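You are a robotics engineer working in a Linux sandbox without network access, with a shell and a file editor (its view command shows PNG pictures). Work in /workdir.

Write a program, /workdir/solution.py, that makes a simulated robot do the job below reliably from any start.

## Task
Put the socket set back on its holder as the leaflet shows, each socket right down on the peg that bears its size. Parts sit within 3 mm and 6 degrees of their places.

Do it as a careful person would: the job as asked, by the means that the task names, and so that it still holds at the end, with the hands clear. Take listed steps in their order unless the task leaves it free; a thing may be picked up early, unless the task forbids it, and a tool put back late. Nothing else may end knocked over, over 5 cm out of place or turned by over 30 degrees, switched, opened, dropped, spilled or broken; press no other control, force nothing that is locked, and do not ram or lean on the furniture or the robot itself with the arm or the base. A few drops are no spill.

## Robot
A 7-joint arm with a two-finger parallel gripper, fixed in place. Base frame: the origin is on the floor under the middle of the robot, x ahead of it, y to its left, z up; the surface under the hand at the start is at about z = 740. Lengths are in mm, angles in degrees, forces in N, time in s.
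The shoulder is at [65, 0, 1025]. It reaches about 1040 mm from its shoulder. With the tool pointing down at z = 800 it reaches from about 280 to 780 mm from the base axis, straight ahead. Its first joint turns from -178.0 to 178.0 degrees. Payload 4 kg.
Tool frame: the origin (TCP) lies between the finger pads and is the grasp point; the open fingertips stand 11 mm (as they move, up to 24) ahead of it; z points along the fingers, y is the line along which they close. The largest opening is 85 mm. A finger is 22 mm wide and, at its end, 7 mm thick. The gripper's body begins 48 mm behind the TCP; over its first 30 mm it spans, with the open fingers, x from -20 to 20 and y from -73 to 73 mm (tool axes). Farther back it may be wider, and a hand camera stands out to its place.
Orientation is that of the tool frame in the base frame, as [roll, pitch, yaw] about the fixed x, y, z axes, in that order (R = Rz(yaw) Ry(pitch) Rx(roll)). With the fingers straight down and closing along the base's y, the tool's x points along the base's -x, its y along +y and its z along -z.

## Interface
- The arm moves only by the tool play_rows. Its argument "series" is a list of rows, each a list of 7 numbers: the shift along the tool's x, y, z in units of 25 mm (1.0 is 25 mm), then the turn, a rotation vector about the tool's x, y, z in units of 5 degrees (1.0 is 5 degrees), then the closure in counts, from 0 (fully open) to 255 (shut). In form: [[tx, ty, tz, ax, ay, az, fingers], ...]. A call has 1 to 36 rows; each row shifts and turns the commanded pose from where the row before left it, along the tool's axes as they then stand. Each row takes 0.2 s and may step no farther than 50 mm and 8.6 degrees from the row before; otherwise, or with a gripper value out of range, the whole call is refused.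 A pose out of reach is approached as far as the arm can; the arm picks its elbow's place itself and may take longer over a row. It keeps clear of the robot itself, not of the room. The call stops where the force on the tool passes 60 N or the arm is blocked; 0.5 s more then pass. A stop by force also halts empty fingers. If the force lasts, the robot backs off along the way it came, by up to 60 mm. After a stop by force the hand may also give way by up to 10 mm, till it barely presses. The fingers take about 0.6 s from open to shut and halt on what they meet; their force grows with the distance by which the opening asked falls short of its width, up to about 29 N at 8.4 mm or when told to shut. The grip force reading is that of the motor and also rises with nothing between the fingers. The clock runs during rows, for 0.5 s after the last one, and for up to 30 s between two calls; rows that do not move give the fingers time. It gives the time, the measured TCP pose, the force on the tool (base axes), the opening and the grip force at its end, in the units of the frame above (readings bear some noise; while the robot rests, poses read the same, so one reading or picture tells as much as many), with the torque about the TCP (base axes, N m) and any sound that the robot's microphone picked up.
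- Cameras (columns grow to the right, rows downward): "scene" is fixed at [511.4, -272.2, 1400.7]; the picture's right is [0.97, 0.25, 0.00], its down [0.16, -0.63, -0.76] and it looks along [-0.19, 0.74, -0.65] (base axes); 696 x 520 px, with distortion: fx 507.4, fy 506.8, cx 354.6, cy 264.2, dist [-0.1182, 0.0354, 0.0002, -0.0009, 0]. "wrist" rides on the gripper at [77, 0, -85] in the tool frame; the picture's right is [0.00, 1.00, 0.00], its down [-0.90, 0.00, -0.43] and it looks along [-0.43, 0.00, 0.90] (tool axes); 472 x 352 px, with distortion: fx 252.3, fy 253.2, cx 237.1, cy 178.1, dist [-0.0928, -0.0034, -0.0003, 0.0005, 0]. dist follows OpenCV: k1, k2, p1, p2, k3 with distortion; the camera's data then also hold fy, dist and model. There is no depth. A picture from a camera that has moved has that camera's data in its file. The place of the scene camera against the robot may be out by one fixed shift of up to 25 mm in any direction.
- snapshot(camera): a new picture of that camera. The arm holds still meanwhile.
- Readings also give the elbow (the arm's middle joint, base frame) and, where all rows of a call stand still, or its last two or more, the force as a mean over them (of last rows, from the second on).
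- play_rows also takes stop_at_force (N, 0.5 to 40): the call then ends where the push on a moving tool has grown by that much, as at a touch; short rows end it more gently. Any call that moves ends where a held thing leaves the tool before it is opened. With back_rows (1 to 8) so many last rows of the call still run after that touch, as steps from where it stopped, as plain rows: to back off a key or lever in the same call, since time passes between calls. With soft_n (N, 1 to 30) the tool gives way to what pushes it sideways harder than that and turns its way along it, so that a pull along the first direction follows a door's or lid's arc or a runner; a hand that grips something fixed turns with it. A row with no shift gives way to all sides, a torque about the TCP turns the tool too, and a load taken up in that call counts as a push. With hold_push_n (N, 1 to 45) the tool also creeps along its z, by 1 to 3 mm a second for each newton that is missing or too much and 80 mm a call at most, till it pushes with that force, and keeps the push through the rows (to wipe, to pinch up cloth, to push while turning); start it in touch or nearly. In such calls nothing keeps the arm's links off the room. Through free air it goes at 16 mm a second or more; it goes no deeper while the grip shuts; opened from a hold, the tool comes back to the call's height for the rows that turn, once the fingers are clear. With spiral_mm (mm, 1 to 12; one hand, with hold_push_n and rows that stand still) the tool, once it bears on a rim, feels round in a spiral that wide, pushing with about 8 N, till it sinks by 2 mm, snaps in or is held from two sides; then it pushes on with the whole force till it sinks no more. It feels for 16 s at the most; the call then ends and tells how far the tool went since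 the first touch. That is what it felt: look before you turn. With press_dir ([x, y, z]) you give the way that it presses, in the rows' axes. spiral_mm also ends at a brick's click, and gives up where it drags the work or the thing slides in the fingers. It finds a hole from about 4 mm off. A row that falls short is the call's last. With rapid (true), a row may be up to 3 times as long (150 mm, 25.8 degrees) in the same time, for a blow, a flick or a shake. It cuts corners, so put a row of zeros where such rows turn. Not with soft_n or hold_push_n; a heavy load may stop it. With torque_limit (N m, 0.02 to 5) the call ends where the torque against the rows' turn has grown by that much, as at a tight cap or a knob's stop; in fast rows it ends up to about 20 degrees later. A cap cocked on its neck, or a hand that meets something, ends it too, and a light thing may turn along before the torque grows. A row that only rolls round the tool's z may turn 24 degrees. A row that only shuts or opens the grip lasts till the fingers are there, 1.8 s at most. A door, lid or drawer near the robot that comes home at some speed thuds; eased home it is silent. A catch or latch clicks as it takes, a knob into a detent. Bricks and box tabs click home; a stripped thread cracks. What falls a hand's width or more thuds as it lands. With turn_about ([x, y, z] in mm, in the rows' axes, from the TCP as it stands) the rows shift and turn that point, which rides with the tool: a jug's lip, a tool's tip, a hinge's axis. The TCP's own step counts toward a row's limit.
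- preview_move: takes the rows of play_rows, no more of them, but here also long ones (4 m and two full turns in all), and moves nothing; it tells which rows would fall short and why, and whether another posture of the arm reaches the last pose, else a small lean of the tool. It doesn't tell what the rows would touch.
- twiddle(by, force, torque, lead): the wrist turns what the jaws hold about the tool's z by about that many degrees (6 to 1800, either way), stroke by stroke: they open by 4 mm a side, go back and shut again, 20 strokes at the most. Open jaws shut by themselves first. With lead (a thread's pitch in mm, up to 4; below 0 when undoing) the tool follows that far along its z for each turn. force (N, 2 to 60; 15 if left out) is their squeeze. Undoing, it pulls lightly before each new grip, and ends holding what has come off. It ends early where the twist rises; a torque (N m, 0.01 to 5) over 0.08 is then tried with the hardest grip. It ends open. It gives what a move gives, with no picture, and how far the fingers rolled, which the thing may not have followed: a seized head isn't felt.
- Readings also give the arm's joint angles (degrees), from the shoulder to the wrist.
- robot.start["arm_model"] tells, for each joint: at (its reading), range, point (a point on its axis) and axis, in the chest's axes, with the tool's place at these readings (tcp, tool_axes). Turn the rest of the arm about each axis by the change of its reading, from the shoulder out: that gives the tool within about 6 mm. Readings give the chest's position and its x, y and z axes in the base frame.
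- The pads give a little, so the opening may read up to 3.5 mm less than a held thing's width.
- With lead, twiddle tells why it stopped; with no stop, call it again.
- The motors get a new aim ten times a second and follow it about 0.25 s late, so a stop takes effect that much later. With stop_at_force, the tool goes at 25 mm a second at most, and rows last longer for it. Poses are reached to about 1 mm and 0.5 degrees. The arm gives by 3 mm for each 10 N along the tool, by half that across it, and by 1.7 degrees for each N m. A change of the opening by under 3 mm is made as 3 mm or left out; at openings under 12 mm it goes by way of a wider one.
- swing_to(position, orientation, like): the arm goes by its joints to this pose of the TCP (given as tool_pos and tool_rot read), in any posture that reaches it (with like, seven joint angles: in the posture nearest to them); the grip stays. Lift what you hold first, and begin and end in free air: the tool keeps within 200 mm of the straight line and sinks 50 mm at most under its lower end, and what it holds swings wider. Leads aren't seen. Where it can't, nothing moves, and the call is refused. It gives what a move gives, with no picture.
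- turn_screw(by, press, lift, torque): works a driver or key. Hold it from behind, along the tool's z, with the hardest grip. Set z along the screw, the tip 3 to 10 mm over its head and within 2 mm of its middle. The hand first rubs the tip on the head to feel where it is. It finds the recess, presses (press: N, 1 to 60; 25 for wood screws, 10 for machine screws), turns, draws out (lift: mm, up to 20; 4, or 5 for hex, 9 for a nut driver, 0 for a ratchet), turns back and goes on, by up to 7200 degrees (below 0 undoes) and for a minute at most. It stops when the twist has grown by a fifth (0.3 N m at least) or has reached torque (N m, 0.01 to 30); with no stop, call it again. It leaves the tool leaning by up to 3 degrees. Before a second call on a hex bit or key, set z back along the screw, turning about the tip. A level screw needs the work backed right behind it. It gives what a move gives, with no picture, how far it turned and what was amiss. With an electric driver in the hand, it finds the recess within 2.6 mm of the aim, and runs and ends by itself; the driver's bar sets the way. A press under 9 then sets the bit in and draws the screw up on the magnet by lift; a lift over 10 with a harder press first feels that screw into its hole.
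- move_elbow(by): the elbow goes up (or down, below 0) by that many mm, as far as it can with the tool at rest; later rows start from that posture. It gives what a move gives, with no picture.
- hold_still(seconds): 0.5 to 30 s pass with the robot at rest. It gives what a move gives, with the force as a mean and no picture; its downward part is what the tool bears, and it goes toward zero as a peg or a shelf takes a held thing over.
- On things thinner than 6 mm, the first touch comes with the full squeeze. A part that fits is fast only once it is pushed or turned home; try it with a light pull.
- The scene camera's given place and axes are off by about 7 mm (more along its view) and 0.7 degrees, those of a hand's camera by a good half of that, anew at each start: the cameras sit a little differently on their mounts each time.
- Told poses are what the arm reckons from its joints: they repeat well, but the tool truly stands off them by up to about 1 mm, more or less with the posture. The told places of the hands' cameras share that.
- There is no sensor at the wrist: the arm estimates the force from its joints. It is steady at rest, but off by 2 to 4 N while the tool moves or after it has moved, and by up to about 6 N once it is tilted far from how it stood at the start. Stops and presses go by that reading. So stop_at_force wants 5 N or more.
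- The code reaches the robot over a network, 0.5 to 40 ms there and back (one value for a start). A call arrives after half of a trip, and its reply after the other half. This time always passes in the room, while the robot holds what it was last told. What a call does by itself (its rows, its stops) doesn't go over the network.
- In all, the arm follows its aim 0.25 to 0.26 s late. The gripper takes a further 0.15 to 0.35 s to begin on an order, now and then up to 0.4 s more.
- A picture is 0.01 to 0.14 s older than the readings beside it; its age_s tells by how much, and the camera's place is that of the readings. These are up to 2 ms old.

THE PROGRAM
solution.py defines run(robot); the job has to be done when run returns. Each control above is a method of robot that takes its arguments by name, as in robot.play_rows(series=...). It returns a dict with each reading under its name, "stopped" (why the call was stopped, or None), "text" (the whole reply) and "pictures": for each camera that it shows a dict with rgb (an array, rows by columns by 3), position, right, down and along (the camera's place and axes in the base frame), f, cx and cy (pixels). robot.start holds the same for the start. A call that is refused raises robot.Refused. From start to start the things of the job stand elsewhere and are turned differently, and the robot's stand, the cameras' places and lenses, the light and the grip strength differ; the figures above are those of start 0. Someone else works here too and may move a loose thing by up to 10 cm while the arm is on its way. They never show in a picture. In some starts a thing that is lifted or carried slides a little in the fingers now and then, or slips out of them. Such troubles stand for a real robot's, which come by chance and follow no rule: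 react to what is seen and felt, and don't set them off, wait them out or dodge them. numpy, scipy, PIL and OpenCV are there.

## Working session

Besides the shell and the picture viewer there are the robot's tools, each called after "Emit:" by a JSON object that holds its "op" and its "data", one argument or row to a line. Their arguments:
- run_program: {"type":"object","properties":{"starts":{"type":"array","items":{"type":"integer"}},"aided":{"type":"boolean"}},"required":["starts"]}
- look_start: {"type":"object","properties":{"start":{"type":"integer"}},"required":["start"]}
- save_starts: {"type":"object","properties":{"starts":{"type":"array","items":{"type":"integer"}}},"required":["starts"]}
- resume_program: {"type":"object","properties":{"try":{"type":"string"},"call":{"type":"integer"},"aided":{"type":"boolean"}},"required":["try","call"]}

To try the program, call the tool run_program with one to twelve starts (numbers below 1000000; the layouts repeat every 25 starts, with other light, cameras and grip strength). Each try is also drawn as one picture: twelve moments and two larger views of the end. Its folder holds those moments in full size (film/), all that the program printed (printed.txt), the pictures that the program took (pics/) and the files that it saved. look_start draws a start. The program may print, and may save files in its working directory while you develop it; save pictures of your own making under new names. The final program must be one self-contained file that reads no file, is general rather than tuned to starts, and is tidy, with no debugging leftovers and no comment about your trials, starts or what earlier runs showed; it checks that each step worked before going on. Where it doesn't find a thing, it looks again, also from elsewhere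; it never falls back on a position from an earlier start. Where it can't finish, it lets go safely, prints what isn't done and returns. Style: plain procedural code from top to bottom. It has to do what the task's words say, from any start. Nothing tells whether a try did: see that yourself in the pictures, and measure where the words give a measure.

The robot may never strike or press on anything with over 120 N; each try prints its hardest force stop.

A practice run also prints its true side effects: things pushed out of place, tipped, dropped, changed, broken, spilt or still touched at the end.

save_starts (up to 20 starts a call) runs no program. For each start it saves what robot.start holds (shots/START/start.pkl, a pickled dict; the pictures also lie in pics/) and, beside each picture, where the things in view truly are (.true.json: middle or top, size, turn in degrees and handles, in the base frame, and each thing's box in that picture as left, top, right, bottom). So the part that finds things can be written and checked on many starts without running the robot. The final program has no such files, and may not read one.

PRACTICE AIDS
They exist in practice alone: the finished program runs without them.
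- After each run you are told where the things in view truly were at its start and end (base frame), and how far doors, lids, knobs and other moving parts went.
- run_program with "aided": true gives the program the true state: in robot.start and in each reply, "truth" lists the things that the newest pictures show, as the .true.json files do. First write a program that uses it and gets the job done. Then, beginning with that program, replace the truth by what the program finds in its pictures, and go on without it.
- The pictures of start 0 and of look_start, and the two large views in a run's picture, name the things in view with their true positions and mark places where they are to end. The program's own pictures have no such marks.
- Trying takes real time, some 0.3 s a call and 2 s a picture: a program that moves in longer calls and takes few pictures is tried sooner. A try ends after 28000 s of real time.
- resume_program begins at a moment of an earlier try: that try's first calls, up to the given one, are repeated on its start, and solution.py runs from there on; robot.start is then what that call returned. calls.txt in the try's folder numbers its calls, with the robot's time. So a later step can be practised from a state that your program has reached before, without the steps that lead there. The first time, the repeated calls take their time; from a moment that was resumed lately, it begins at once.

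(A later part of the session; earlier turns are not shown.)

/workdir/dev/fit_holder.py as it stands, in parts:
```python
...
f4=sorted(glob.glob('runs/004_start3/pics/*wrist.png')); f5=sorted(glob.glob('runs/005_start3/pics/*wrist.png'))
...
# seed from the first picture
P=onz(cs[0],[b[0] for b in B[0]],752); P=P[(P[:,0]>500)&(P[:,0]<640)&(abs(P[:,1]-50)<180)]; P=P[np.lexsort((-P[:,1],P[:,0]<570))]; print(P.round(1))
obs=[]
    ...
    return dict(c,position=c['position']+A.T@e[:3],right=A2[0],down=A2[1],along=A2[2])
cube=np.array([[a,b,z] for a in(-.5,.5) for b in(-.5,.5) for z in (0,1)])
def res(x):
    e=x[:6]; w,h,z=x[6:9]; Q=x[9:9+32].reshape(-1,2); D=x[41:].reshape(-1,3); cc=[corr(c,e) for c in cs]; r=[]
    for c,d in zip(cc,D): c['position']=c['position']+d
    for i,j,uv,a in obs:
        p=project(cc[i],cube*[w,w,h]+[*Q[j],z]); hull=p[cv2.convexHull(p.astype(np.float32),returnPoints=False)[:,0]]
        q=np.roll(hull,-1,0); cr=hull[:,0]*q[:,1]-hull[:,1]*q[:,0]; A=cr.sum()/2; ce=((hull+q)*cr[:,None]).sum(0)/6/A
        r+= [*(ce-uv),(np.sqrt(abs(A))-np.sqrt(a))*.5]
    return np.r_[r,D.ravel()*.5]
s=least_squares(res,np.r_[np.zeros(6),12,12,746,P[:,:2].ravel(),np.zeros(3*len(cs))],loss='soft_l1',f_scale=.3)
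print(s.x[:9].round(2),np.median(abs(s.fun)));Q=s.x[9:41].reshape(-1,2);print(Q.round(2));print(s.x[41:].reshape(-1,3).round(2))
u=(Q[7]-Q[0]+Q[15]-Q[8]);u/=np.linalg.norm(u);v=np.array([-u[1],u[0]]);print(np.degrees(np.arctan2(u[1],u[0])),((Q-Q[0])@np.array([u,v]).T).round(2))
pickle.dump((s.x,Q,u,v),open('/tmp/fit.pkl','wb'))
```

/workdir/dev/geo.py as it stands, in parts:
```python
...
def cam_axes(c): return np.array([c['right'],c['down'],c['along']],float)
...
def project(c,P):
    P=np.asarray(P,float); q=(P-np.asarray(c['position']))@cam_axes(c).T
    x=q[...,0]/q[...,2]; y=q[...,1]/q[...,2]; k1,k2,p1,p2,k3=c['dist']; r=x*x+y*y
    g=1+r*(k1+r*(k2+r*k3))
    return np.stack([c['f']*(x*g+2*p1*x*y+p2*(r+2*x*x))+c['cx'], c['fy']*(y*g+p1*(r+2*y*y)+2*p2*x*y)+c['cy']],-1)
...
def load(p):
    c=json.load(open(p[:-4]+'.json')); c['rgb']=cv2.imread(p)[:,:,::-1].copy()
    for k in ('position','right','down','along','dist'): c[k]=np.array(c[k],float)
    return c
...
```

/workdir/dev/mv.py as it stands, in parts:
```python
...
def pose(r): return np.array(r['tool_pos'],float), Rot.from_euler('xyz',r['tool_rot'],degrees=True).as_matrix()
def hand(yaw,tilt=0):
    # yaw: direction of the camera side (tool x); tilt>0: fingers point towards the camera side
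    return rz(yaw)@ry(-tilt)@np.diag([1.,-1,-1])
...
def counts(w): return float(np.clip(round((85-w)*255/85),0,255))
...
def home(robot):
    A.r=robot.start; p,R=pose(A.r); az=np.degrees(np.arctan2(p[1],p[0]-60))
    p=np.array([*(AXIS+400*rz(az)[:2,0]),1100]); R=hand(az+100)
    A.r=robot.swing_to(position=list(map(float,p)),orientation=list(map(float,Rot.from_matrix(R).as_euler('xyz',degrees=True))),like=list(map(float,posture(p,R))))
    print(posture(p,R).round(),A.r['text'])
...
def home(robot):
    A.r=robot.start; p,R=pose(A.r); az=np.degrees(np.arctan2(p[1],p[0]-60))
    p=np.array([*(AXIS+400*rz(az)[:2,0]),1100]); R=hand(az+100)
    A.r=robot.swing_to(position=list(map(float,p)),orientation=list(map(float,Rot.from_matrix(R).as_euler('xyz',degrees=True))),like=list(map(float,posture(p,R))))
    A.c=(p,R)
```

```bash
cd /workdir; cut -c1-260 runs/007_start3/printed.txt | head -32
```

```text
down 9.6 err [-0.5  0.2  0.1] [ 0.   0.2 -0.1] F [-1.0, 1.1, 0.4] T [-0.22, -0.23, 0.01] 60.4 
grip 11.2 err [-0.2 -0.2  0.5] [ 0.1  0.1 -0.1] F [0.6, 1.4, 0.5] T [-0.34, -0.24, 0.12] 38.0 
hover 16.2 err [-0.1 -0.1 12.3] [-0.1 -0.   0.3] F [-0.1, 0.8, -0.4] T [-0.31, 0.02, -0.03] 38.0 
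z 11 16.9 err [ 0.2 -0.1 11.1] [-0.1  0.  -0.2] F [1.0, 0.6, -0.4] T [-0.21, 0.16, -0.08] 38.0 
z 10 17.7 err [ 0.2  0.  10.5] [-0.1  0.  -0.2] F [0.4, 0.8, -0.7] T [-0.26, 0.12, -0.02] 38.0 
z 9 18.4 err [0.3 0.1 9.5] [-0.1  0.  -0.2] F [-0.1, 0.3, -1.5] T [-0.13, 0.03, -0.04] 38.0 
z 8 19.1 err [-0.2  0.1  8.6] [-0.1  0.  -0.2] F [-0.6, 0.4, -0.2] T [-0.18, 0.13, 0.01] 38.0 
z 7 19.8 err [-0.2  0.1  8.5] [-0.1  0.  -0.2] F [-0.9, 0.5, 3.2] T [-0.21, 0.14, 0.03] 38.0 
z 6 20.6 err [-0.2  0.1  8.5] [-0.1  0.  -0.2] F [-1.3, 0.5, 5.3] T [-0.2, 0.14, 0.03] 38.0 
z 5 21.3 err [-0.2  0.1  8.5] [-0.1  0.  -0.2] F [-1.8, 0.6, 7.2] T [-0.2, 0.19, 0.01] 38.0 
z 4 22.0 err [-0.2  0.1  8.5] [-0.   0.  -0.1] F [-2.3, 0.5, 9.3] T [-0.18, 0.23, 0.03] 38.0 
z 3 22.7 err [-0.2  0.1  8.5] [-0.   0.  -0.1] F [-2.9, 0.6, 11.2] T [-0.19, 0.23, 0.04] 38.0 
z 2 23.4 err [0.1 0.  5.7] [-0.1  0.  -0.2] F [-2.6, 0.1, 6.7] T [-0.07, -0.01, -0.01] 38.0 
z 1 24.2 err [0.1 0.  5.7] [-0.1  0.  -0.2] F [-3.1, 0.2, 7.9] T [-0.08, 0.0, 0.0] 38.0 
z 0 24.9 err [ 0.2 -0.1  4.9] [-0.1  0.  -0.2] F [-3.1, 0.2, 8.0] T [-0.16, 0.1, 0.05] 38.0 
z -1 25.6 err [-0.1  0.   4. ] [-0.1  0.  -0.2] F [-3.4, 0.5, 7.9] T [-0.21, 0.12, 0.08] 38.0 
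z -2 26.3 err [0.1 0.1 3.3] [-0.1  0.  -0.2] F [-3.5, 0.6, 7.9] T [-0.25, -0.04, 0.04] 38.0 
z -3 27.1 err [0.1 0.  2.5] [-0.1 -0.1 -0.2] F [-3.4, 0.7, 9.0] T [-0.28, -0.01, 0.03] 38.0 
z -4 27.8 err [0.2 0.  1.9] [-0.1 -0.1 -0.2] F [-3.2, 0.7, 8.3] T [-0.3, -0.02, 0.02] 38.0 
z -5 28.5 err [0.1 0.1 0.8] [-0.1 -0.1 -0.2] F [-3.4, 0.8, 9.7] T [-0.41, -0.04, -0.03] 38.0 
z -3 29.2 err [0.1 0.1 0.8] [-0.1 -0.1 -0.2] F [-2.7, 0.8, 6.4] T [-0.4, -0.11, -0.04] 38.0 
z -1 29.9 err [0.1 0.1 0.8] [-0.1 -0.1 -0.2] F [-1.3, 0.7, 2.9] T [-0.41, -0.07, -0.05] 38.0 
z 1 30.7 err [0.1 0.1 0.8] [-0.1 -0.1 -0.2] F [-0.1, 0.6, -2.3] T [-0.42, -0.19, -0.06] 38.0 
z 3 31.4 err [0.1 0.2 0.8] [-0.1 -0.1 -0.2] F [0.9, 0.5, -8.1] T [-0.41, -0.18, -0.06] 38.0 
z 5 32.1 err [-0.2  0.2  1.7] [-0.1  0.  -0.2] F [-0.7, 0.6, -11.6] T [-0.43, -0.28, 0.02] 38.0 
z 7 32.8 err [-0.2  0.1  4.1] [-0.1  0.  -0.2] F [-1.8, 1.1, -11.2] T [-0.24, -0.19, 0.0] 38.0 
z 9 33.5 err [-0.3  0.   5.7] [-0.1  0.  -0.2] F [-0.5, 0.8, -11.5] T [-0.14, -0.05, -0.12] 38.0 
z 11 35.0 err [ 0.   0.2 10.1] [-0.1  0.  -0.2] F [1.2, -0.5, -0.7] T [-0.09, 0.3, 0.12] 38.0 
z 13 35.9 err [ 0.1  0.2 12.8] [-0.1 -0.1 -0.2] F [0.3, 0.2, -0.8] T [-0.38, 0.08, -0.02] 38.0 
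touch (0, 0, 3) 38.2 err [-0.1 -0.1  7.5] [-0.1 -0.   3. ] F [0.6, 1.5, -3.2] T [-0.49, 0.11, 0.02] 38.0 
   push 39.0 err [-0.1 -0.1  6.7] [-0.1 -0.1  3. ] F [-2.8, 2.1, 7.1] T [-0.53, 0.13, -0.06] 38.0 
   wiggle 42.4 err [ 0.4  0.2 -0.7] [ 0.1 -0.4  2.7] F [-3.9, 1.0, 13.2] T [-0.14, 0.25, -0.1] 38.0 
```

```bash
cd /workdir; cat > /tmp/a.py <<'E'
import sys; sys.path.insert(0,'dev')
from geo import *
T=json.load(open('shots/3/pics/000_scene.true.json'))['things']
e=np.array([2.72,1.13,-3.04,-.04,-.24,-.25])
def corr(c,e):
    A=cam_axes(c); A2=Rot.from_rotvec(e[3:6],degrees=True).as_matrix()@A
    return dict(c,position=c['position']+A.T@e[:3],right=A2[0],down=A2[1],along=A2[2])
cs=[corr(load(x),e) for x in sorted(glob.glob('runs/00[456]_start3/pics/*wrist.png'))]
out=[]
for t in T[:12]+T[14:15]:
    a=np.radians(np.arange(0,360,1.)+t['yaw']); r=t['size'][0]/2; z=np.linspace(t['foot_top_z'][1],740,90)
    n=np.stack([np.cos(a),np.sin(a),0*a],-1)[None]+0*z[:,None,None]
    P=n*r+[*t['centre'][:2],0]; P[...,2]=z[:,None]
    best=np.zeros(P.shape[:2]); im=np.zeros(P.shape,np.uint8)
    for c in cs:
        d=c['position']-P; L=np.linalg.norm(d,axis=-1); w=(d*n).sum(-1)/L**2; uv=project(c,P).astype(np.float32)
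        ok=(uv[...,0]>0)&(uv[...,0]<471)&(uv[...,1]>0)&(uv[...,1]<225)&(-d@c['along']>.6*L); w=w*ok
        w=np.broadcast_to(w.min(0),w.shape)
        s=cv2.remap(c['rgb'],uv[...,0],uv[...,1],cv2.INTER_CUBIC); m=w>best; im[m]=s[m]; best[m]=w[m]
    im=cv2.resize((255*(im/255.)**.6).astype(np.uint8),None,fx=1.5,fy=1.5)
    for k in range(4): im[:6,k*135]=(255,0,0)
    out.append(np.pad(im,((2,2),(2,2),(0,0)),constant_values=255))
out+=[out[0]*0]*2
cv2.imwrite('/tmp/v.png',np.vstack([np.hstack(out[i:i+3]) for i in range(0,15,3)])[:,:,::-1])
E
python3 /tmp/a.py
```

```text
(no output)
```

View /tmp/v.png

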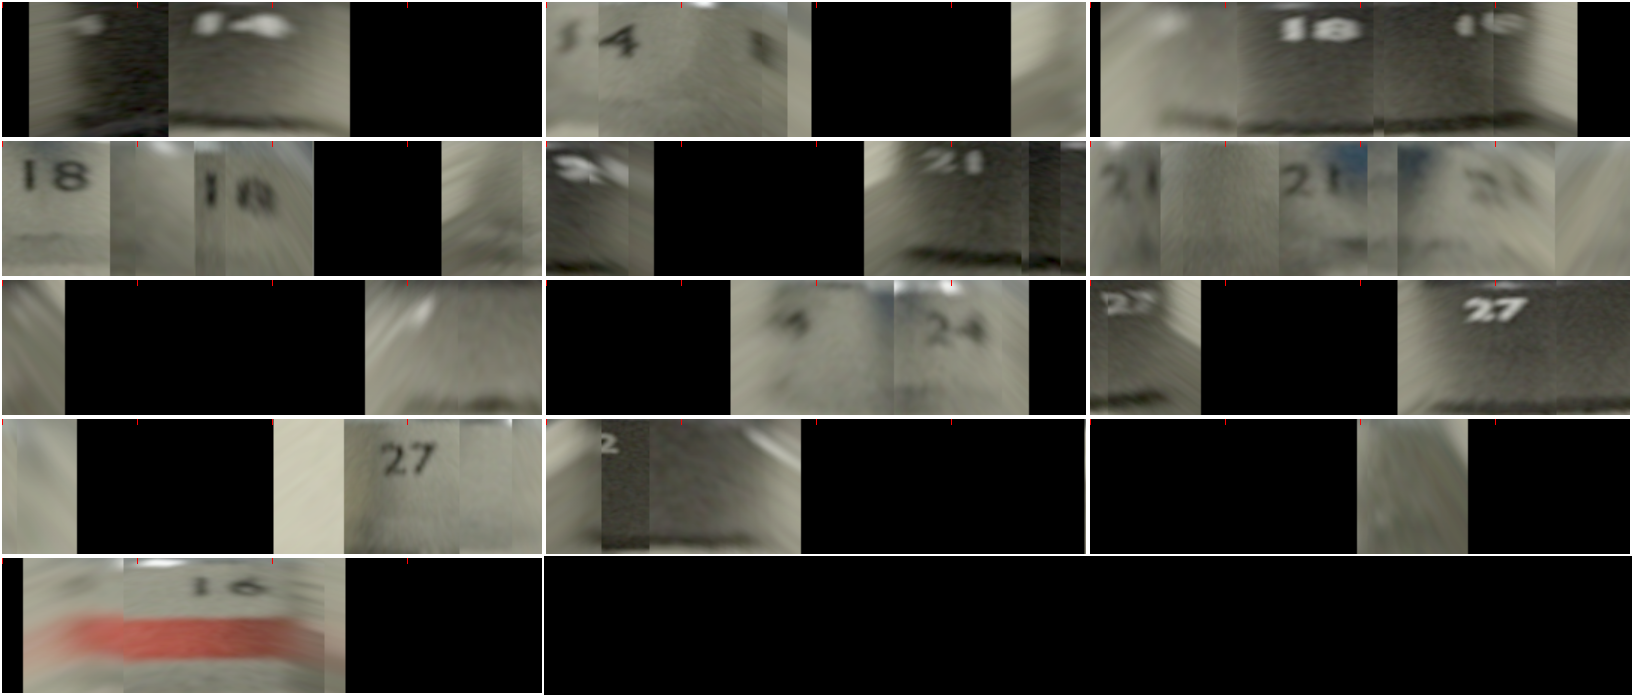

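```bash
cd /workdir; python3 - <<'E'
import re
s=open('dev/fit_holder.py').read()
s=s.replace("cube=np.array([[a,b,z] for a in(-.5,.5) for b in(-.5,.5) for z in (0,1)])","def cube(w,h): return np.array([[a*k,b*k,z] for a in(-.5,.5) for b in(-.5,.5) for k,z in ((w,0),(w,h-2.5),(w-4,h))])")
s=s.replace("cube*[w,w,h]+[*Q[j],z]","cube(w,h)+[*Q[j],752]").replace("np.r_[r,D.ravel()*.5]","np.r_[r,D.ravel()*.5,z-752]")
s=s.replace("print(Q.round(2));","").replace("import sys;","import numpy as np; np.set_printoptions(suppress=True,linewidth=200)\nimport sys;").replace(".T).round(2))",".T).round(2).T)").replace("print(P.round(1))","")
s+='''
e=s.x[:6]; O=Q[0]
def ortho(c,z,box=(-40,340,-330,50),k=3):
    U,V=np.meshgrid(np.arange(box[0],box[1],1/k),np.arange(box[3],box[2],-1/k)); P=np.dstack([O+U[...,None]*u+V[...,None]*v,U*0+z])
    uv=project(corr(c,e),P).astype(np.float32); im=cv2.remap(c['rgb'],uv[...,0],uv[...,1],cv2.INTER_CUBIC); im=(255*(im/255.)**.7).astype(np.uint8)
    for a in range(-40,340,20):
        if box[0]<=a<box[1]: x=int((a-box[0])*k); im[::6,x]=255; cv2.putText(im,str(a),(x+2,12),0,.35,(255,255,255))
    for a in range(-320,50,20):
        if box[2]<a<box[3]: y=int((box[3]-a)*k); im[y,::6]=255; cv2.putText(im,str(a),(2,y-2),0,.35,(255,255,255))
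    return im[:,:,::-1]
a=[ortho(load(f4[10]),752,(-40,130,-220,-70),5),ortho(load(f4[9]),752,(120,340,-220,-70),5)]
b=[ortho(load(f4[12]),755,(-40,350,-300,-180),5)]
cv2.imwrite('/tmp/v.png',np.vstack([np.hstack(a),b[0]]))
print(O,u,v)
'''
open('dev/fit_holder.py','w').write(s)
E
python3 dev/fit_holder.py
```

```text
78
[  2.61   1.07  -2.8   -0.05  -0.27  -0.22  12.36  10.42 752.  ] 0.07551961448378464
[[ 0.04  0.01 -0.01]
 [ 0.01  0.03 -0.23]
 [ 0.04  0.22  0.05]
 [ 0.   -0.   -0.  ]
 [-0.   -0.    0.  ]
 [ 0.    0.    0.  ]
 [ 0.    0.    0.  ]
 [ 0.4   0.11  0.02]
 [-0.55  0.03  0.06]
 [ 0.19  0.   -0.33]
 [-0.21 -0.53  0.43]]
-89.99160383509737 [[  0.    37.24  72.38 109.47 149.47 194.21 243.01 296.93   0.14  37.32  72.54 109.39 149.56 194.37 242.96 296.81]
 [  0.    -0.12  -0.12  -0.01  -0.03  -0.06  -0.07  -0.03 -66.39 -66.46 -66.48 -66.33 -66.3  -66.42 -66.42 -66.35]]
[589.43392711 200.04788603] [ 0.00014654 -0.99999999] [0.99999999 0.00014654]
```

View /tmp/v.png

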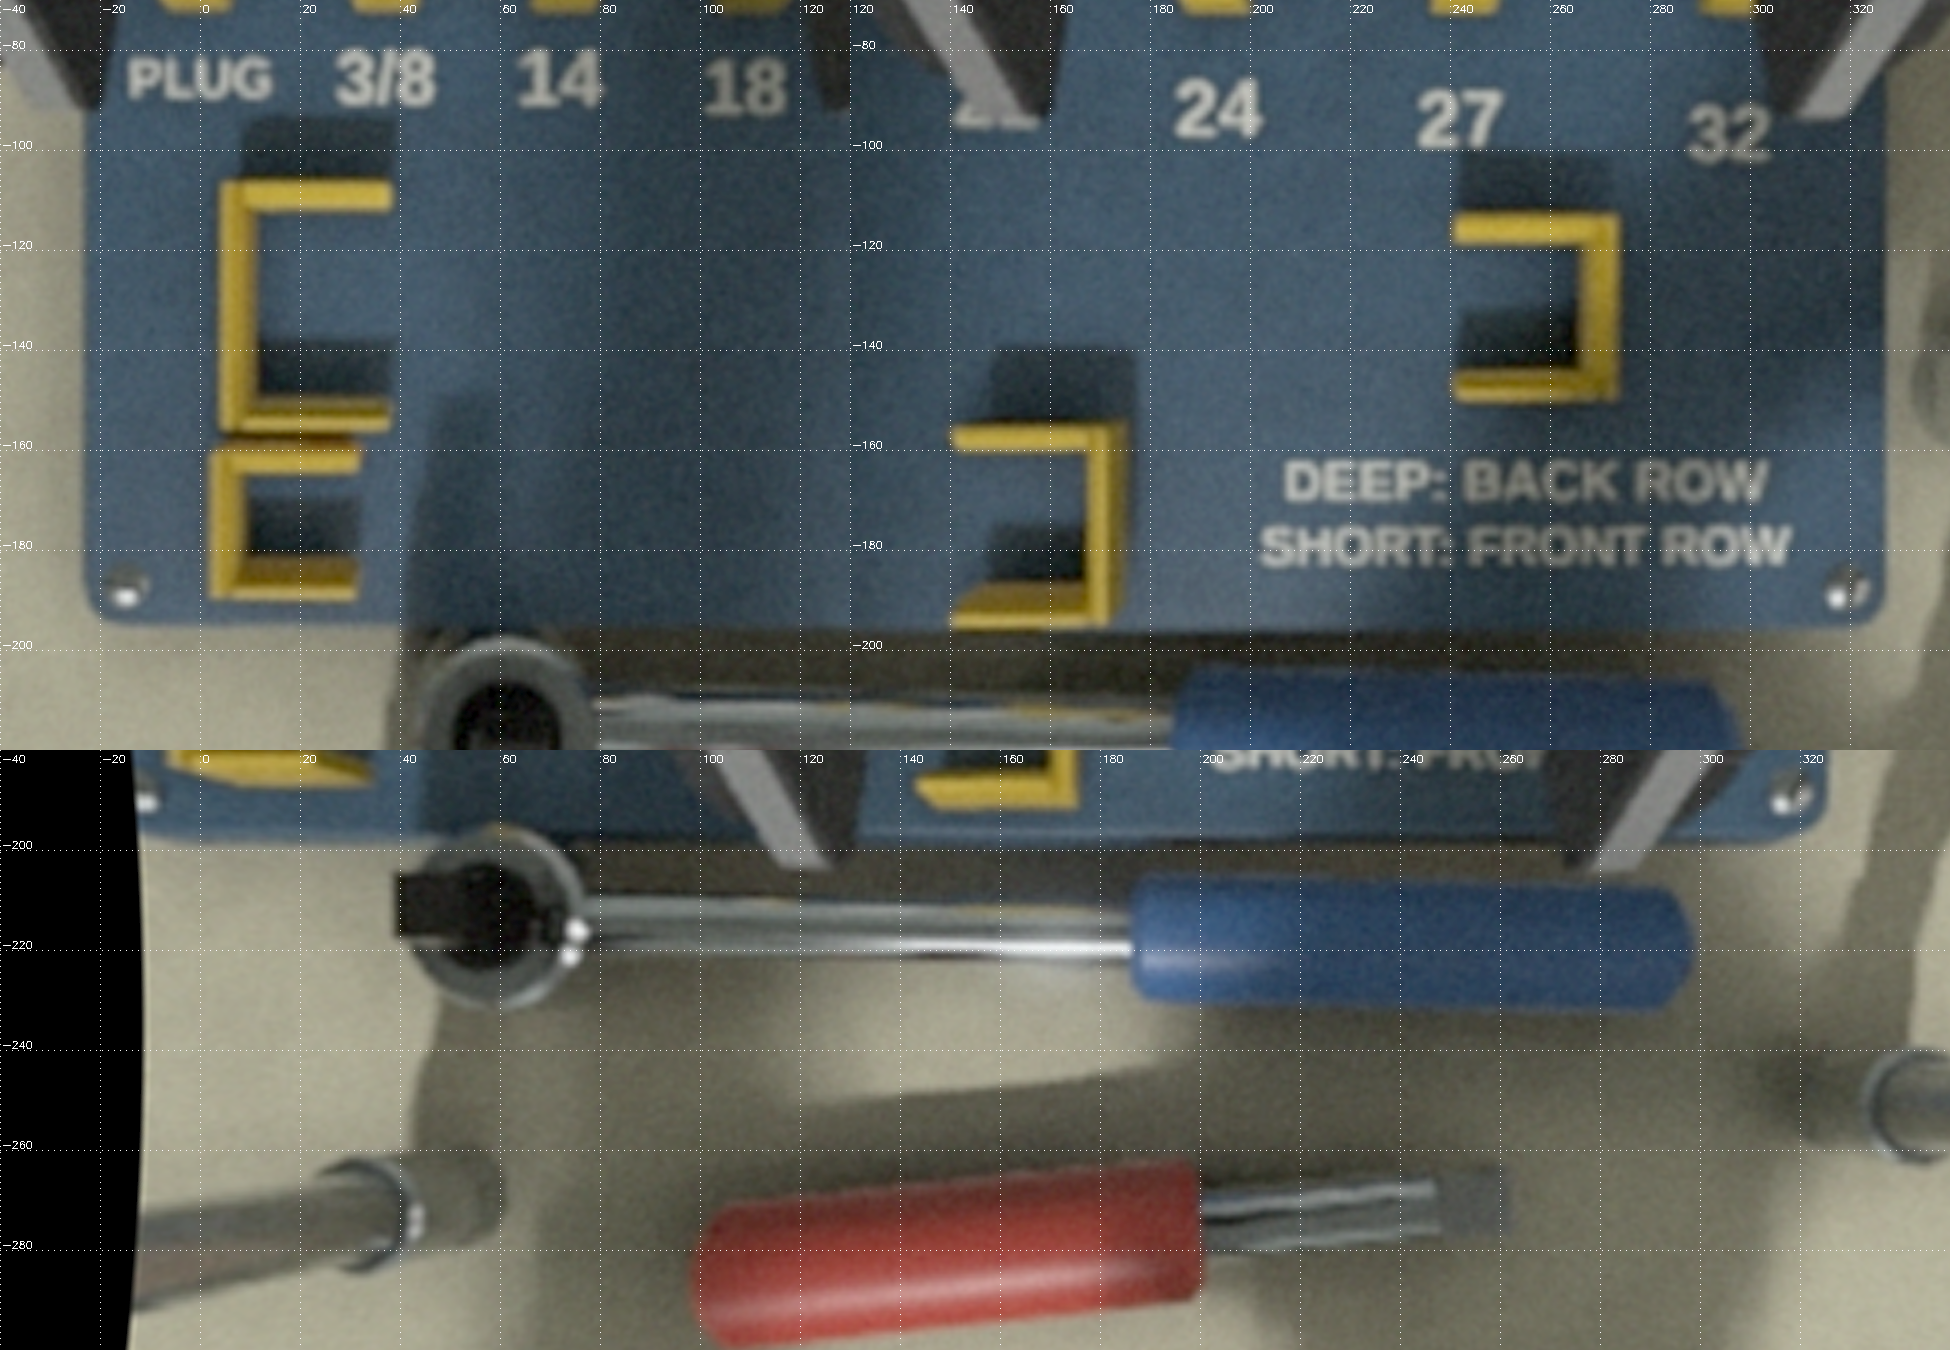

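```bash
cd /workdir; cat dev/mv.py > solution.py; cat >> solution.py <<'E'
def run(robot):
    home(robot)
    c=robot.start['pictures']['scene']; C=c['position']; al=c['along']; ri=c['right']; dn=c['down']
    def put(p,R):
        A.r=robot.swing_to(position=list(map(float,p)),orientation=list(map(float,Rot.from_matrix(R).as_euler('xyz',degrees=True))))
        print(A.r['tool_pos'],A.r['tool_rot'])
    p=C+al*400+dn*110
    put(p,np.array([-al,np.cross(dn,-al),dn]).T)
    for w in (85,48,28):
        A.r=robot.play_rows(series=[[0,0,0,0,0,0,counts(w)]]); robot.snapshot(camera='scene')
    put(p,np.array([ri,np.cross(dn,ri),dn]).T); robot.snapshot(camera='scene')
    R=hand(180,0); put([400,30,900],R)
    r=robot.snapshot(camera='wrist')
    print([t for t in r['truth'] if 'socket' not in t['name']])
E
```

```text
(no output)
```

Emit:
{"op": "run_program", "data": {
  "starts": [3],
  "aided": true
}}

```text
start 3: the program ran to its end; ended at 23 s after 12 calls; force stops 0; side effects: none; picture: runs/008_start3/film.png
truly, at the start (base frame, mm): deep fourteen socket middle [641.0, -240.0, 773.0], turned 9.0 degrees; short fourteen socket middle [541.0, -243.0, 759.0], turned 37.0 degrees; deep eighteen socket middle [473.0, 268.0, 773.0], turned 71.0 degrees; short eighteen socket middle [541.0, -170.0, 759.0], turned 47.0 degrees; deep twenty-one socket middle [609.0, -171.0, 773.0], turned 159.0 degrees; short twenty-one socket middle [442.0, -153.0, 759.0], turned -110.0 degrees; deep twenty-four socket middle [385.0, 388.0, 773.0], turned -51.0 degrees; short twenty-four socket middle [651.0, 227.0, 759.0], turned -32.0 degrees; deep twenty-seven socket middle [581.0, 281.0, 773.0], turned -87.0 degrees; short twenty-seven socket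 middle [455.0, -236.0, 759.0], turned 147.0 degrees; deep thirty-two socket middle [329.0, -296.0, 773.0], turned 0.0 degrees; short thirty-two socket middle [312.0, 436.0, 759.0], turned 129.0 degrees; tall socket extension middle [319.0, 160.0, 803.0], turned -98.0 degrees; low socket extension middle [340.0, -136.0, 778.0], turned 31.0 degrees; spark plug socket middle [545.0, 364.0, 772.0], turned 102.0 degrees; drive adaptor middle [663.0, 123.0, 760.0], turned 7.0 degrees
truly, at the end (base frame, mm): deep fourteen socket middle [641.0, -240.0, 773.0], turned 9.0 degrees; short fourteen socket middle [541.0, -243.0, 759.0], turned 37.0 degrees; deep eighteen socket middle [473.0, 268.0, 773.0], turned 71.0 degrees; short eighteen socket middle [541.0, -170.0, 759.0], turned 47.0 degrees; short twenty-one socket middle [442.0, -153.0, 759.0], turned -110.0 degrees; deep twenty-four socket middle [385.0, 388.0, 773.0], turned -51.0 degrees; short twenty-four socket middle [651.0, 227.0, 759.0], turned -32.0 degrees; deep twenty-seven socket middle [581.0, 281.0, 773.0], turned -87.0 degrees; short twenty-seven socket middle [455.0, -236.0, 759.0], turned 147.0 degrees; deep thirty-two socket middle [329.0, -296.0, 773.0], turned 0.0 degrees; short thirty-two socket middle [312.0, 436.0, 759.0], turned 129.0 degrees; tall socket extension middle [319.0, 160.0, 803.0], turned -98.0 degrees; low socket extension middle [340.0, -136.0, 778.0], turned 31.0 degrees; spark plug socket middle [545.0, 364.0, 772.0], turned 102.0 degrees; drive adaptor middle [663.0, 123.0, 760.0], turned 7.0 degrees; blue ratchet middle [374.0, 31.0, 758.0], turned -91.0 degrees
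[111.7, 392.9, 1141.5] [-179.8, -50.5, 134.6]
[111.9, 392.2, 1141.4] [129.4, -0.1, -135.3]
[399.9, 30.0, 900.3] [179.9, 0.0, -179.7]
[{'name': 'drive adaptor', 'centre': [663.0, 123.0, 760.0], 'size': [23.0, 23.0, 40.0], 'yaw': 7.0, 'tilt': 0, 'foot_top_z': [740.0, 780.0]}, {'name': 'blue ratchet', 'centre': [374.0, 31.0, 758.0], 'size': [253.0, 35.0, 36.0], 'yaw': -91.0, 'tilt': 0, 'foot_top_z': [740.0, 776.0]}]
```

```bash
cd /workdir; cat > /tmp/a.py <<'E'
import sys; sys.path.insert(0,'dev')
from geo import *
f=sorted(glob.glob('runs/008_start3/pics/*scene.png'))[1:]
out=[]
for i,x in enumerate(f):
    c=load(x); p=np.array([111.7,392.9,1141.5]); R=Rot.from_euler('xyz',[-179.8,-50.5,134.6] if i<3 else [129.4,-.1,-135.3],degrees=True).as_matrix()
    k=2.2; lo,hi=(-100,100) if i<3 else (-80,130)
    a,z=np.meshgrid(np.arange(lo,hi,1/k),np.arange(-260,45,1/k))
    P=p+a[...,None]*R[:,1 if i<3 else 0]+z[...,None]*R[:,2]+(R[:,0]*11 if i<3 else 0)
    uv=project(c,P).astype(np.float32); im=cv2.remap(c['rgb'],uv[...,0],uv[...,1],cv2.INTER_CUBIC); im=(255*(im/255.)**.55).astype(np.uint8)
    for t in range(lo,hi,20): x=int((t-lo)*k); im[::5,x]=(255,255,0); cv2.putText(im,str(t),(x+2,12),0,.35,(255,0,0))
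    for t in range(-260,45,20): y=int((t+260)*k); im[y,::5]=(255,255,0); cv2.putText(im,str(t),(2,y-2),0,.35,(255,0,0))
    out.append(im[:,:,::-1])
cv2.imwrite('/tmp/v.png',np.hstack(out))
E
python3 /tmp/a.py
```

```text
(no output)
```

View /tmp/v.png

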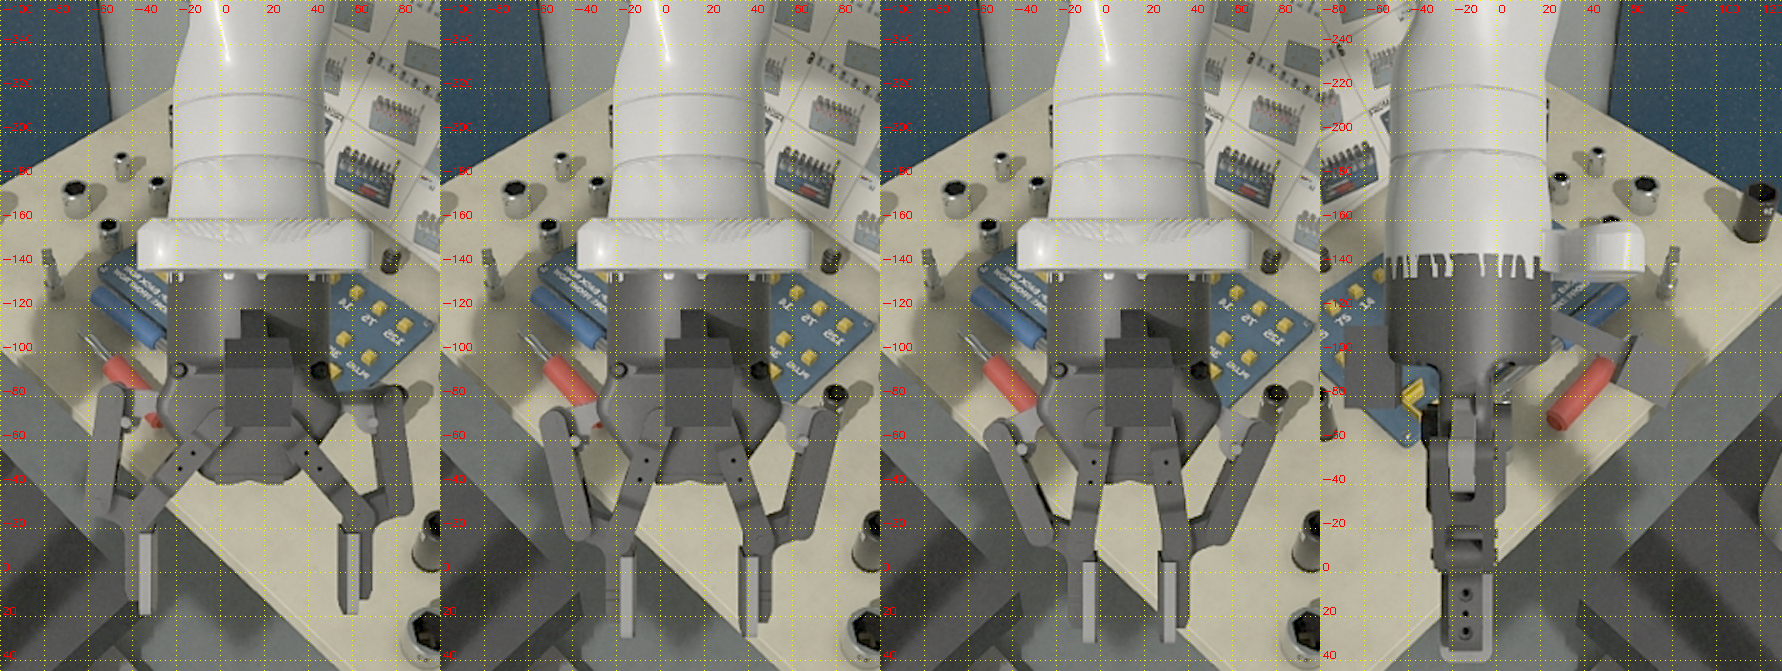

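```bash
cd /workdir; mkdir -p src; cat > src/00_head.py <<'E'
"""Puts the socket set back on its holder, in the order of the leaflet.

Lengths are in mm and angles in degrees. A pose is (position, rotation matrix) of the tool in the base frame.
The dict `job` carries the robot, its last reading and all that has been found so far.
"""
import itertools

import cv2
import numpy as np
from scipy.optimize import least_squares, linear_sum_assignment
from scipy.spatial.transform import Rotation

# The arm and the hand.
SHOULDER = np.array([60.0, 0.0, 1025.0])
UPPER_ARM, FOREARM, WRIST_TO_TCP = 421.0, 314.4, 309.5
CAMERA_AT = np.array([77.0, 0.0, -85.0])
CAMERA_LEAN = 25.5
OPEN, SHUT = 85.0, 0.0

# The holder. Its frame begins at the back left peg; u runs along the rows and v towards the leaflet.
TABLE, PLATE, PEG_HEIGHT = 740.0, 752.0, 10.5
PLATE_U, PLATE_V = (-23.0, 327.0), (-195.5, 35.0)
PEG_U = (0.0, 37.3, 72.45, 109.45, 149.5, 194.3, 243.0, 296.9)
BACK_ROW, FRONT_ROW = 0.0, -66.4
PEGS = np.array([(u, v) for v in (BACK_ROW, FRONT_ROW) for u in PEG_U])
PEG_CORNERS = np.array([(a * half, b * half, z) for a in (-1, 1) for b in (-1, 1)
                        for half, z in ((6.18, 0.0), (6.18, 7.9), (4.18, 10.4))])
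CRADLE_BACKS = np.array([(7.5, -131.0), (6.0, -173.3), (269.5, -131.0), (170.5, -173.3)])
E
cat > src/10_geometry.py <<'E'


# ---------------------------------------------------------------- geometry

def wrap(angle, period=360.0):
    return (angle + period / 2) % period - period / 2


def heading(angle):
    """The level unit vector (or vectors) at this angle."""
    return np.stack([np.cos(np.radians(angle)), np.sin(np.radians(angle))], -1)


def bearing(vector):
    return np.degrees(np.arctan2(vector[1], vector[0]))


def rot_z(angle):
    c, s = heading(angle)
    return np.array([[c, -s, 0], [s, c, 0], [0, 0, 1]])


def rot_y(angle):
    c, s = heading(angle)
    return np.array([[c, 0, s], [0, 1, 0], [-s, 0, c]])


def at_height(xy, z):
    xy = np.asarray(xy, float)
    return np.concatenate([xy, np.broadcast_to(np.asarray(z, float)[..., None], xy.shape[:-1] + (1,))], -1)


def from_frame(frame, points):
    """Base x, y of points given in a level frame (x, y, yaw)."""
    return np.asarray(points, float) @ rot_z(frame[2])[:2, :2].T + frame[:2]


def into_frame(frame, points):
    return (np.asarray(points, float)[..., :2] - frame[:2]) @ rot_z(frame[2])[:2, :2]


def hand(yaw, tilt):
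    """The tool's rotation: the camera's side faces `yaw`, and the fingers lean that way by `tilt`."""
    return rot_z(yaw) @ rot_y(-tilt) @ np.diag([1.0, -1.0, -1.0])


def yaw_and_tilt(rotation):
    yaw = bearing([-rotation[1, 1], rotation[0, 1]])
    along = rot_z(-yaw) @ rotation[:, 2]
    return yaw, bearing([-along[2], along[0]])


def raised(pose, by):
    return pose[0] + [0, 0, by], pose[1]


def posture(pose):
    """The joint angles that reach a pose with the elbow up."""
    wrist = pose[0] - WRIST_TO_TCP * pose[1][:, 2] - SHOULDER
    bend = np.arccos(np.clip((wrist @ wrist - UPPER_ARM ** 2 - FOREARM ** 2) / (2 * UPPER_ARM * FOREARM), -1, 1))
    turn = bearing(wrist)
    lean = bearing([wrist[2], np.hypot(*wrist[:2])]) - bearing([UPPER_ARM + FOREARM * np.cos(bend),
                                                                FOREARM * np.sin(bend)])
    rest = (rot_z(turn) @ rot_y(lean + np.degrees(bend))).T @ pose[1] @ rot_z(180)
    return np.array([turn, lean, 0, np.degrees(bend), -bearing(rest[:2, 2]),
                     np.degrees(np.arccos(np.clip(rest[2, 2], -1, 1))), -bearing([-rest[2, 0], rest[2, 1]])])


def joint_room(pose):
    """Degrees to spare at the joint that is nearest to the end of its working range."""
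    joints = posture(pose)
    return min(joints[3] - 18, 142 - joints[3], 113 - joints[5], joints[5] - 8, 165 - abs(joints[6]),
               120 - abs(joints[4]))
E
cat > src/20_pictures.py <<'E'


# ---------------------------------------------------------------- pictures

def prepared(picture):
    """A picture with its camera's axes as a matrix and its pixels as floats."""
    return dict(picture, position=np.asarray(picture["position"], float), pixels=picture["rgb"].astype(np.float32),
                axes=np.array([picture["right"], picture["down"], picture["along"]], float))


def corrected(view, mount):
    """The view of a camera that is off its told place by `mount`: a shift and a turn in its own axes."""
    return dict(view, position=view["position"] + mount[:3] @ view["axes"],
                axes=Rotation.from_rotvec(mount[3:], degrees=True).as_matrix() @ view["axes"])


def project(view, points):
    """Pixel places of base points; points far outside the field of view land far outside the picture."""
    local = (np.asarray(points) - view["position"]) @ view["axes"].T
    depth = np.maximum(local[..., 2], 1e-3)
    x, y = np.clip(local[..., 0] / depth, -9, 9), np.clip(local[..., 1] / depth, -9, 9)
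    k1, k2, p1, p2, k3 = view["dist"]
    r2 = np.minimum(x * x + y * y, 2.2)
    gain = 1 + r2 * (k1 + r2 * (k2 + r2 * k3))
    return np.stack([view["f"] * (x * gain + 2 * p1 * x * y + p2 * (r2 + 2 * x * x)) + view["cx"],
                     view["fy"] * (y * gain + 2 * p2 * x * y + p1 * (r2 + 2 * y * y)) + view["cy"]], -1)


def sight_lines(view, pixels):
    lens = np.array([[view["f"], 0, view["cx"]], [0, view["fy"], view["cy"]], [0, 0, 1]])
    flat = cv2.undistortPointsIter(np.asarray(pixels, float).reshape(-1, 1, 2), lens, np.asarray(view["dist"], float),
                                   None, None, (cv2.TERM_CRITERIA_COUNT, 30, 0)).reshape(-1, 2)
    lines = at_height(flat, 1.0) @ view["axes"]
    return lines / np.linalg.norm(lines, axis=1, keepdims=True)


def on_level(view, pixels, z):
    """Base x, y where the sight lines through pixels meet the level z."""
    lines = sight_lines(view, pixels)
    return view["position"][:2] + lines[:, :2] * ((z - view["position"][2]) / np.minimum(lines[:, 2:], -1e-3))


def sample(view, image, points, outside=np.nan):
    """The values of an image that belongs to the view, at base points."""
    pixels = project(view, points).astype(np.float32)
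    flat = pixels.reshape(-1, 2)
    rows = np.resize(flat, (-(-len(flat) // 1024), 1024, 2))
    values = cv2.remap(image, rows, None, cv2.INTER_LINEAR, borderValue=(outside,) * 4)
    return values.reshape((-1,) + image.shape[2:])[:len(flat)].reshape(pixels.shape[:-1] + image.shape[2:])


def warmth(view, blur=0.6):
    """Red against blue, from -1 to 1: high on yellow and red things, low on blue ones."""
    smooth = cv2.GaussianBlur(view["pixels"], (0, 0), blur)
    return (smooth[..., 0] - smooth[..., 2]) / (smooth[..., 0] + smooth[..., 2] + 10)


def blobs(image, level, zoom=3):
    """Middles and areas, in pixels, of the patches where an image passes a level."""
    mask = cv2.resize(image, None, fx=zoom, fy=zoom, interpolation=cv2.INTER_LINEAR) > level
    _, _, stats, middles = cv2.connectedComponentsWithStats(mask.astype(np.uint8))
    return (middles[1:] + 0.5) / zoom - 0.5, stats[1:, cv2.CC_STAT_AREA] / zoom ** 2
E
cat > src/30_holder.py <<'E'


# ---------------------------------------------------------------- the holder and the hand camera's mount

def spot_holder(view):
    """The holder's frame as one picture gives it (yellow pegs and cradles on a blue plate), or None."""
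    warm = warmth(view)
    relief = warm - cv2.medianBlur((warm * 127 + 128).astype(np.uint8), 21) / np.float32(127) + 128 / 127
    middles, areas = blobs(relief, 0.25)
    if len(middles) < 8:
        return None
    spots = on_level(view, middles, PLATE + 6)
    scale = view["f"] / np.linalg.norm(at_height(spots, PLATE) - view["position"], axis=1)
    spots = spots[(areas > 50 * scale ** 2) & (areas < 450 * scale ** 2)][:150]
    gaps = PEGS + [17, 0]
    best, best_score = None, 0.0
    for a, b in itertools.permutations(spots, 2):
        if abs(np.linalg.norm(a - b) - abs(FRONT_ROW)) > 7:
            continue
        for u in PEG_U:
            frame = np.array([0, 0, bearing(a - b) - 90])
            frame[:2] = a - from_frame(frame, [u, BACK_ROW])
            for reach in (14, 9, 6):
                apart = np.linalg.norm(from_frame(frame, PEGS)[:, None] - spots, axis=2)
                found = apart.min(1) < reach
                if found.sum() < 4:
                    break
                model, seen = PEGS[found] @ [1, 1j], spots[apart.argmin(1)[found]] @ [1, 1j]
                turn = np.angle(np.vdot(model - model.mean(), seen - seen.mean()))
                origin = seen.mean() - model.mean() * np.exp(1j * turn)
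                frame = np.array([origin.real, origin.imag, np.degrees(turn)])
            if found.sum() < 9:
                continue
            blue = np.mean(sample(view, warm, at_height(from_frame(frame, gaps - [0, 95]), PLATE), 1.0) < -0.05)
            score = np.clip(1 - (apart.min(1) / 8) ** 2, 0, 1).sum() + 4 * blue
            if score > best_score:
                best, best_score = frame, score
    return best


def peg_outline(view, place, yaw):
    """The middle, in pixels, and the area of a peg's outline."""
    corners = project(view, PEG_CORNERS @ rot_z(yaw).T + at_height(place, PLATE))
    hull = corners[cv2.convexHull(corners.astype(np.float32), returnPoints=False)[:, 0]]
    following = np.roll(hull, -1, 0)
    cross = hull[:, 0] * following[:, 1] - hull[:, 1] * following[:, 0]
    return (hull + following).T @ cross / (3 * cross.sum()), abs(cross.sum()) / 2


def seen_pegs(view, frame, reach):
    """(peg's number, pixel place) for the bare pegs that show whole, within `reach` mm of where the frame has them."""
    warm = warmth(view)
    places = from_frame(frame, PEGS)
    on_pegs = sample(view, cv2.dilate(warm, np.ones((7, 7))), at_height(places, PLATE + 6), -1.0)
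    between = sample(view, warm, at_height(from_frame(frame, PEGS + [17, 10]), PLATE), 1.0)
    middles, areas = blobs(warm, 0.4 * np.sort(between)[2] + 0.6 * np.sort(on_pegs)[-2], 4)
    found = []
    for number, place in enumerate(places):
        middle, area = peg_outline(view, place, frame[2])
        fitting = middles[(areas > 0.8 * area) & (areas < 1.25 * area)]
        apart = np.linalg.norm(fitting - middle, axis=1)
        if len(fitting) and apart.min() < reach * np.sqrt(area) / 13 and 12 < middle[0] < warm.shape[1] - 12 < 1e3 \
                and middle[1] > 12:
            found.append((number, fitting[apart.argmin()]))
    return found


def calibrate(views, frames):
    """The hand camera's mount and the holder's frame that best explain the pegs in views from several sides."""
    sightings = [seen_pegs(view, frame, 4.0) for view, frame in zip(views, frames)]

    def misfit(x):
        places = from_frame(x[6:9], PEGS)
        errors = [x[:3] / 40, x[3:6] / 4, x[9:]]
        for view, pegs, slack in zip(views, sightings, x[9:].reshape(-1, 3)):
            view = corrected(dict(view, position=view["position"] + slack), x[:6])
            errors += [peg_outline(view, places[number], x[8])[0] - pixel for number, pixel in pegs]
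        return np.concatenate(errors)

    fit = least_squares(misfit, np.r_[np.zeros(6), frames[0], np.zeros(3 * len(views))], loss="soft_l1", f_scale=0.4)
    return fit.x[:6], fit.x[6:9], min(map(len, sightings)), np.percentile(abs(fit.fun), 80)
E
cat > dev/t_holder.py <<'E'
import sys,time,pickle,json; sys.path.insert(0,'dev')
import glob
for f in sorted(glob.glob('src/[0-3]*.py')): exec(open(f).read())
np.set_printoptions(suppress=True,linewidth=200,precision=1)
H={};allp={}; tiles=[]
for s in range(25):
    d=pickle.load(open(f'shots/{s}/start.pkl','rb')); t=time.time()
    v=prepared(d['pictures']['scene']); fr=spot_holder(v); w=spot_holder(prepared(d['pictures']['wrist']))
    H[s]=fr
    T=json.load(open(f'shots/{s}/pics/000_scene.true.json'))['things']
    for x in T: allp.setdefault(x['name'],[]).append(into_frame(fr,x['centre']))
    r=np.linalg.norm(from_frame(fr,PEGS)-SHOULDER[:2],axis=1)
    print(s,fr,w,'robot at',into_frame(fr,SHOULDER),'peg r',r.min().round(),r.max().round(),round(time.time()-t,1))
    U,V=np.meshgrid(np.arange(-350,600,2.5),np.arange(300,-360,-2.5)); tiles.append(sample(v,v['pixels'],at_height(from_frame(fr,np.dstack([U,V])),740),0))
for k,p in allp.items(): print(k,np.min(p,0),np.max(p,0))
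cv2.imwrite('/tmp/v.png',np.vstack([np.hstack(tiles[i:i+5]) for i in range(0,25,5)])[:,:,::-1]*1.3)
pickle.dump(H,open('dev/H.pkl','wb'))
E
python3 dev/t_holder.py
```

```text
0 [307.7 610.3 -45.7] [309.4 591.1 -45.1] robot at [ 264.  -603.4] peg r 537.0 659.0 0.3
1 [273.6 614.1 -45.2] None robot at [ 285.7 -584. ] peg r 518.0 650.0 0.1
2 [272.7 638.8 -45.4] None robot at [ 305.1 -600.2] peg r 534.0 673.0 0.1
3 [593.1 213.9 -90. ] [587.2 194.6 -89.9] robot at [ 214. -533.] peg r 467.0 574.0 0.2
4 [378.2 585.  -44.9] [370.7 592.2 -45.4] robot at [ 187.4 -639. ] peg r 573.0 666.0 0.1
5 [266.5 652.1 -44.9] [274.8 631.6 -45.4] robot at [ 314.1 -607.6] peg r 542.0 684.0 0.1
6 [380.4 617.1 -44.4] [341.9 625.3 -45.1] robot at [ 202.6 -665.2] peg r 599.0 695.0 0.1
7 [330.8 631.8 -44.9] [344.2 630.5 -45.3] robot at [ 254.6 -638.5] peg r 572.0 687.0 0.1
8 [255.8 646.6 -45. ] [274.9 632.4 -45.1] robot at [ 319.1 -595.4] peg r 530.0 676.0 0.1
9 [257.7 652.  -44.7] [241.7 662.8 -44.8] robot at [ 317.7 -602.7] peg r 537.0 681.0 0.1
10 [357.2 606.9 -44. ] [381.4 589.4 -45. ] robot at [ 208. -643.] peg r 577.0 676.0 0.1
11 [355.4 614.7 -45. ] [340.2 624.5 -45.6] robot at [ 225.8 -643.5] peg r 577.0 682.0 0.1
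12 [399.7 516.4 -45.3] [388.2 518.8 -45.5] robot at [ 128.1 -604.7] peg r 539.0 628.0 0.1
13 [610.7 258.4 -89.2] [589.2 248.7 -90. ] robot at [ 250.3 -554.5] peg r 488.0 608.0 0.1
14 [613.2 183.2 -90.2] [590.4 193.1 -90.2] robot at [ 185.6 -552.5] peg r 486.0 583.0 0.1
15 [608.8 368.1 -90.4] [580.8 351.7 -89.7] robot at [ 371.5 -546.5] peg r 486.0 661.0 0.1
16 [580.7 251.2 -91. ] [587.2 252.  -89.8] robot at [ 260.4 -516.2] peg r 450.0 578.0 0.1
17 [376.  588.7 -44.7] [376.9 588.5 -45.1] robot at [ 189.  -640.9] peg r 575.0 668.0 0.1
18 [235.6 642.7 -44.3] [239.3 661.5 -45.4] robot at [ 323.3 -582.5] peg r 517.0 666.0 0.1
19 [312.8 586.8 -45.5] [305.6 587.  -45.2] robot at [ 240.9 -591.8] peg r 525.0 639.0 0.1
20 [596.1 304.1 -89.8] [583.9 296.3 -89.8] robot at [ 302.1 -537.2] peg r 471.0 616.0 0.1
21 [315.7 662.7 -45.5] [309.4 661.6 -45.2] robot at [ 293.5 -646.8] peg r 580.0 710.0 0.1
22 [571.2 259.3 -90.4] None robot at [ 263.1 -509.3] peg r 443.0 573.0 0.1
23 [581.9 334.7 -90.9] [584.  355.1 -90.2] robot at [ 342.6 -516.7] peg r 453.0 620.0 0.1
24 [334.9 612.3 -44.9] [344.3 626.6 -45.3] robot at [ 237.6 -627.7] peg r 561.0 671.0 0.1
deep fourteen socket [ 332.2 -222.6] [516.2  56.4]
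short fourteen socket [336.1 -60.1] [514.  177.8]
deep eighteen socket [-178. -307.] [ 102.3 -120.1]
short eighteen socket [ 325.5 -211.3] [455.5  83.1]
deep twenty-one socket [ 243.4 -108.2] [449.  184.7]
short twenty-one socket [ 212.  -318.8] [456.9 -91.4]
deep twenty-four socket [-263.5 -282.6] [-58.4 -48.4]
short twenty-four socket [-139.  -85.] [ 49.7 131.2]
deep twenty-seven socket [-141.4 -122.7] [-18.5  56.6]
short twenty-seven socket [ 365.2 -289.2] [538.2 -53.5]
deep thirty-two socket [ 321.8 -320. ] [ 529.7 -185. ]
short thirty-two socket [-298.2 -298.1] [ -79.8 -168.7]
tall socket extension [-151.8 -318.4] [ 54.  -31.9]
low socket extension [ 249.6 -314.9] [530.2  91.3]
spark plug socket [-264.6 -168.7] [-20.6 100.1]
drive adaptor [-287.3 -280.6] [ 90.9 162.7][ WARN:0@4.850] global loadsave.cpp:1063 imwrite_ Unsupported depth image for selected encoder is fallbacked to CV_8U.
```

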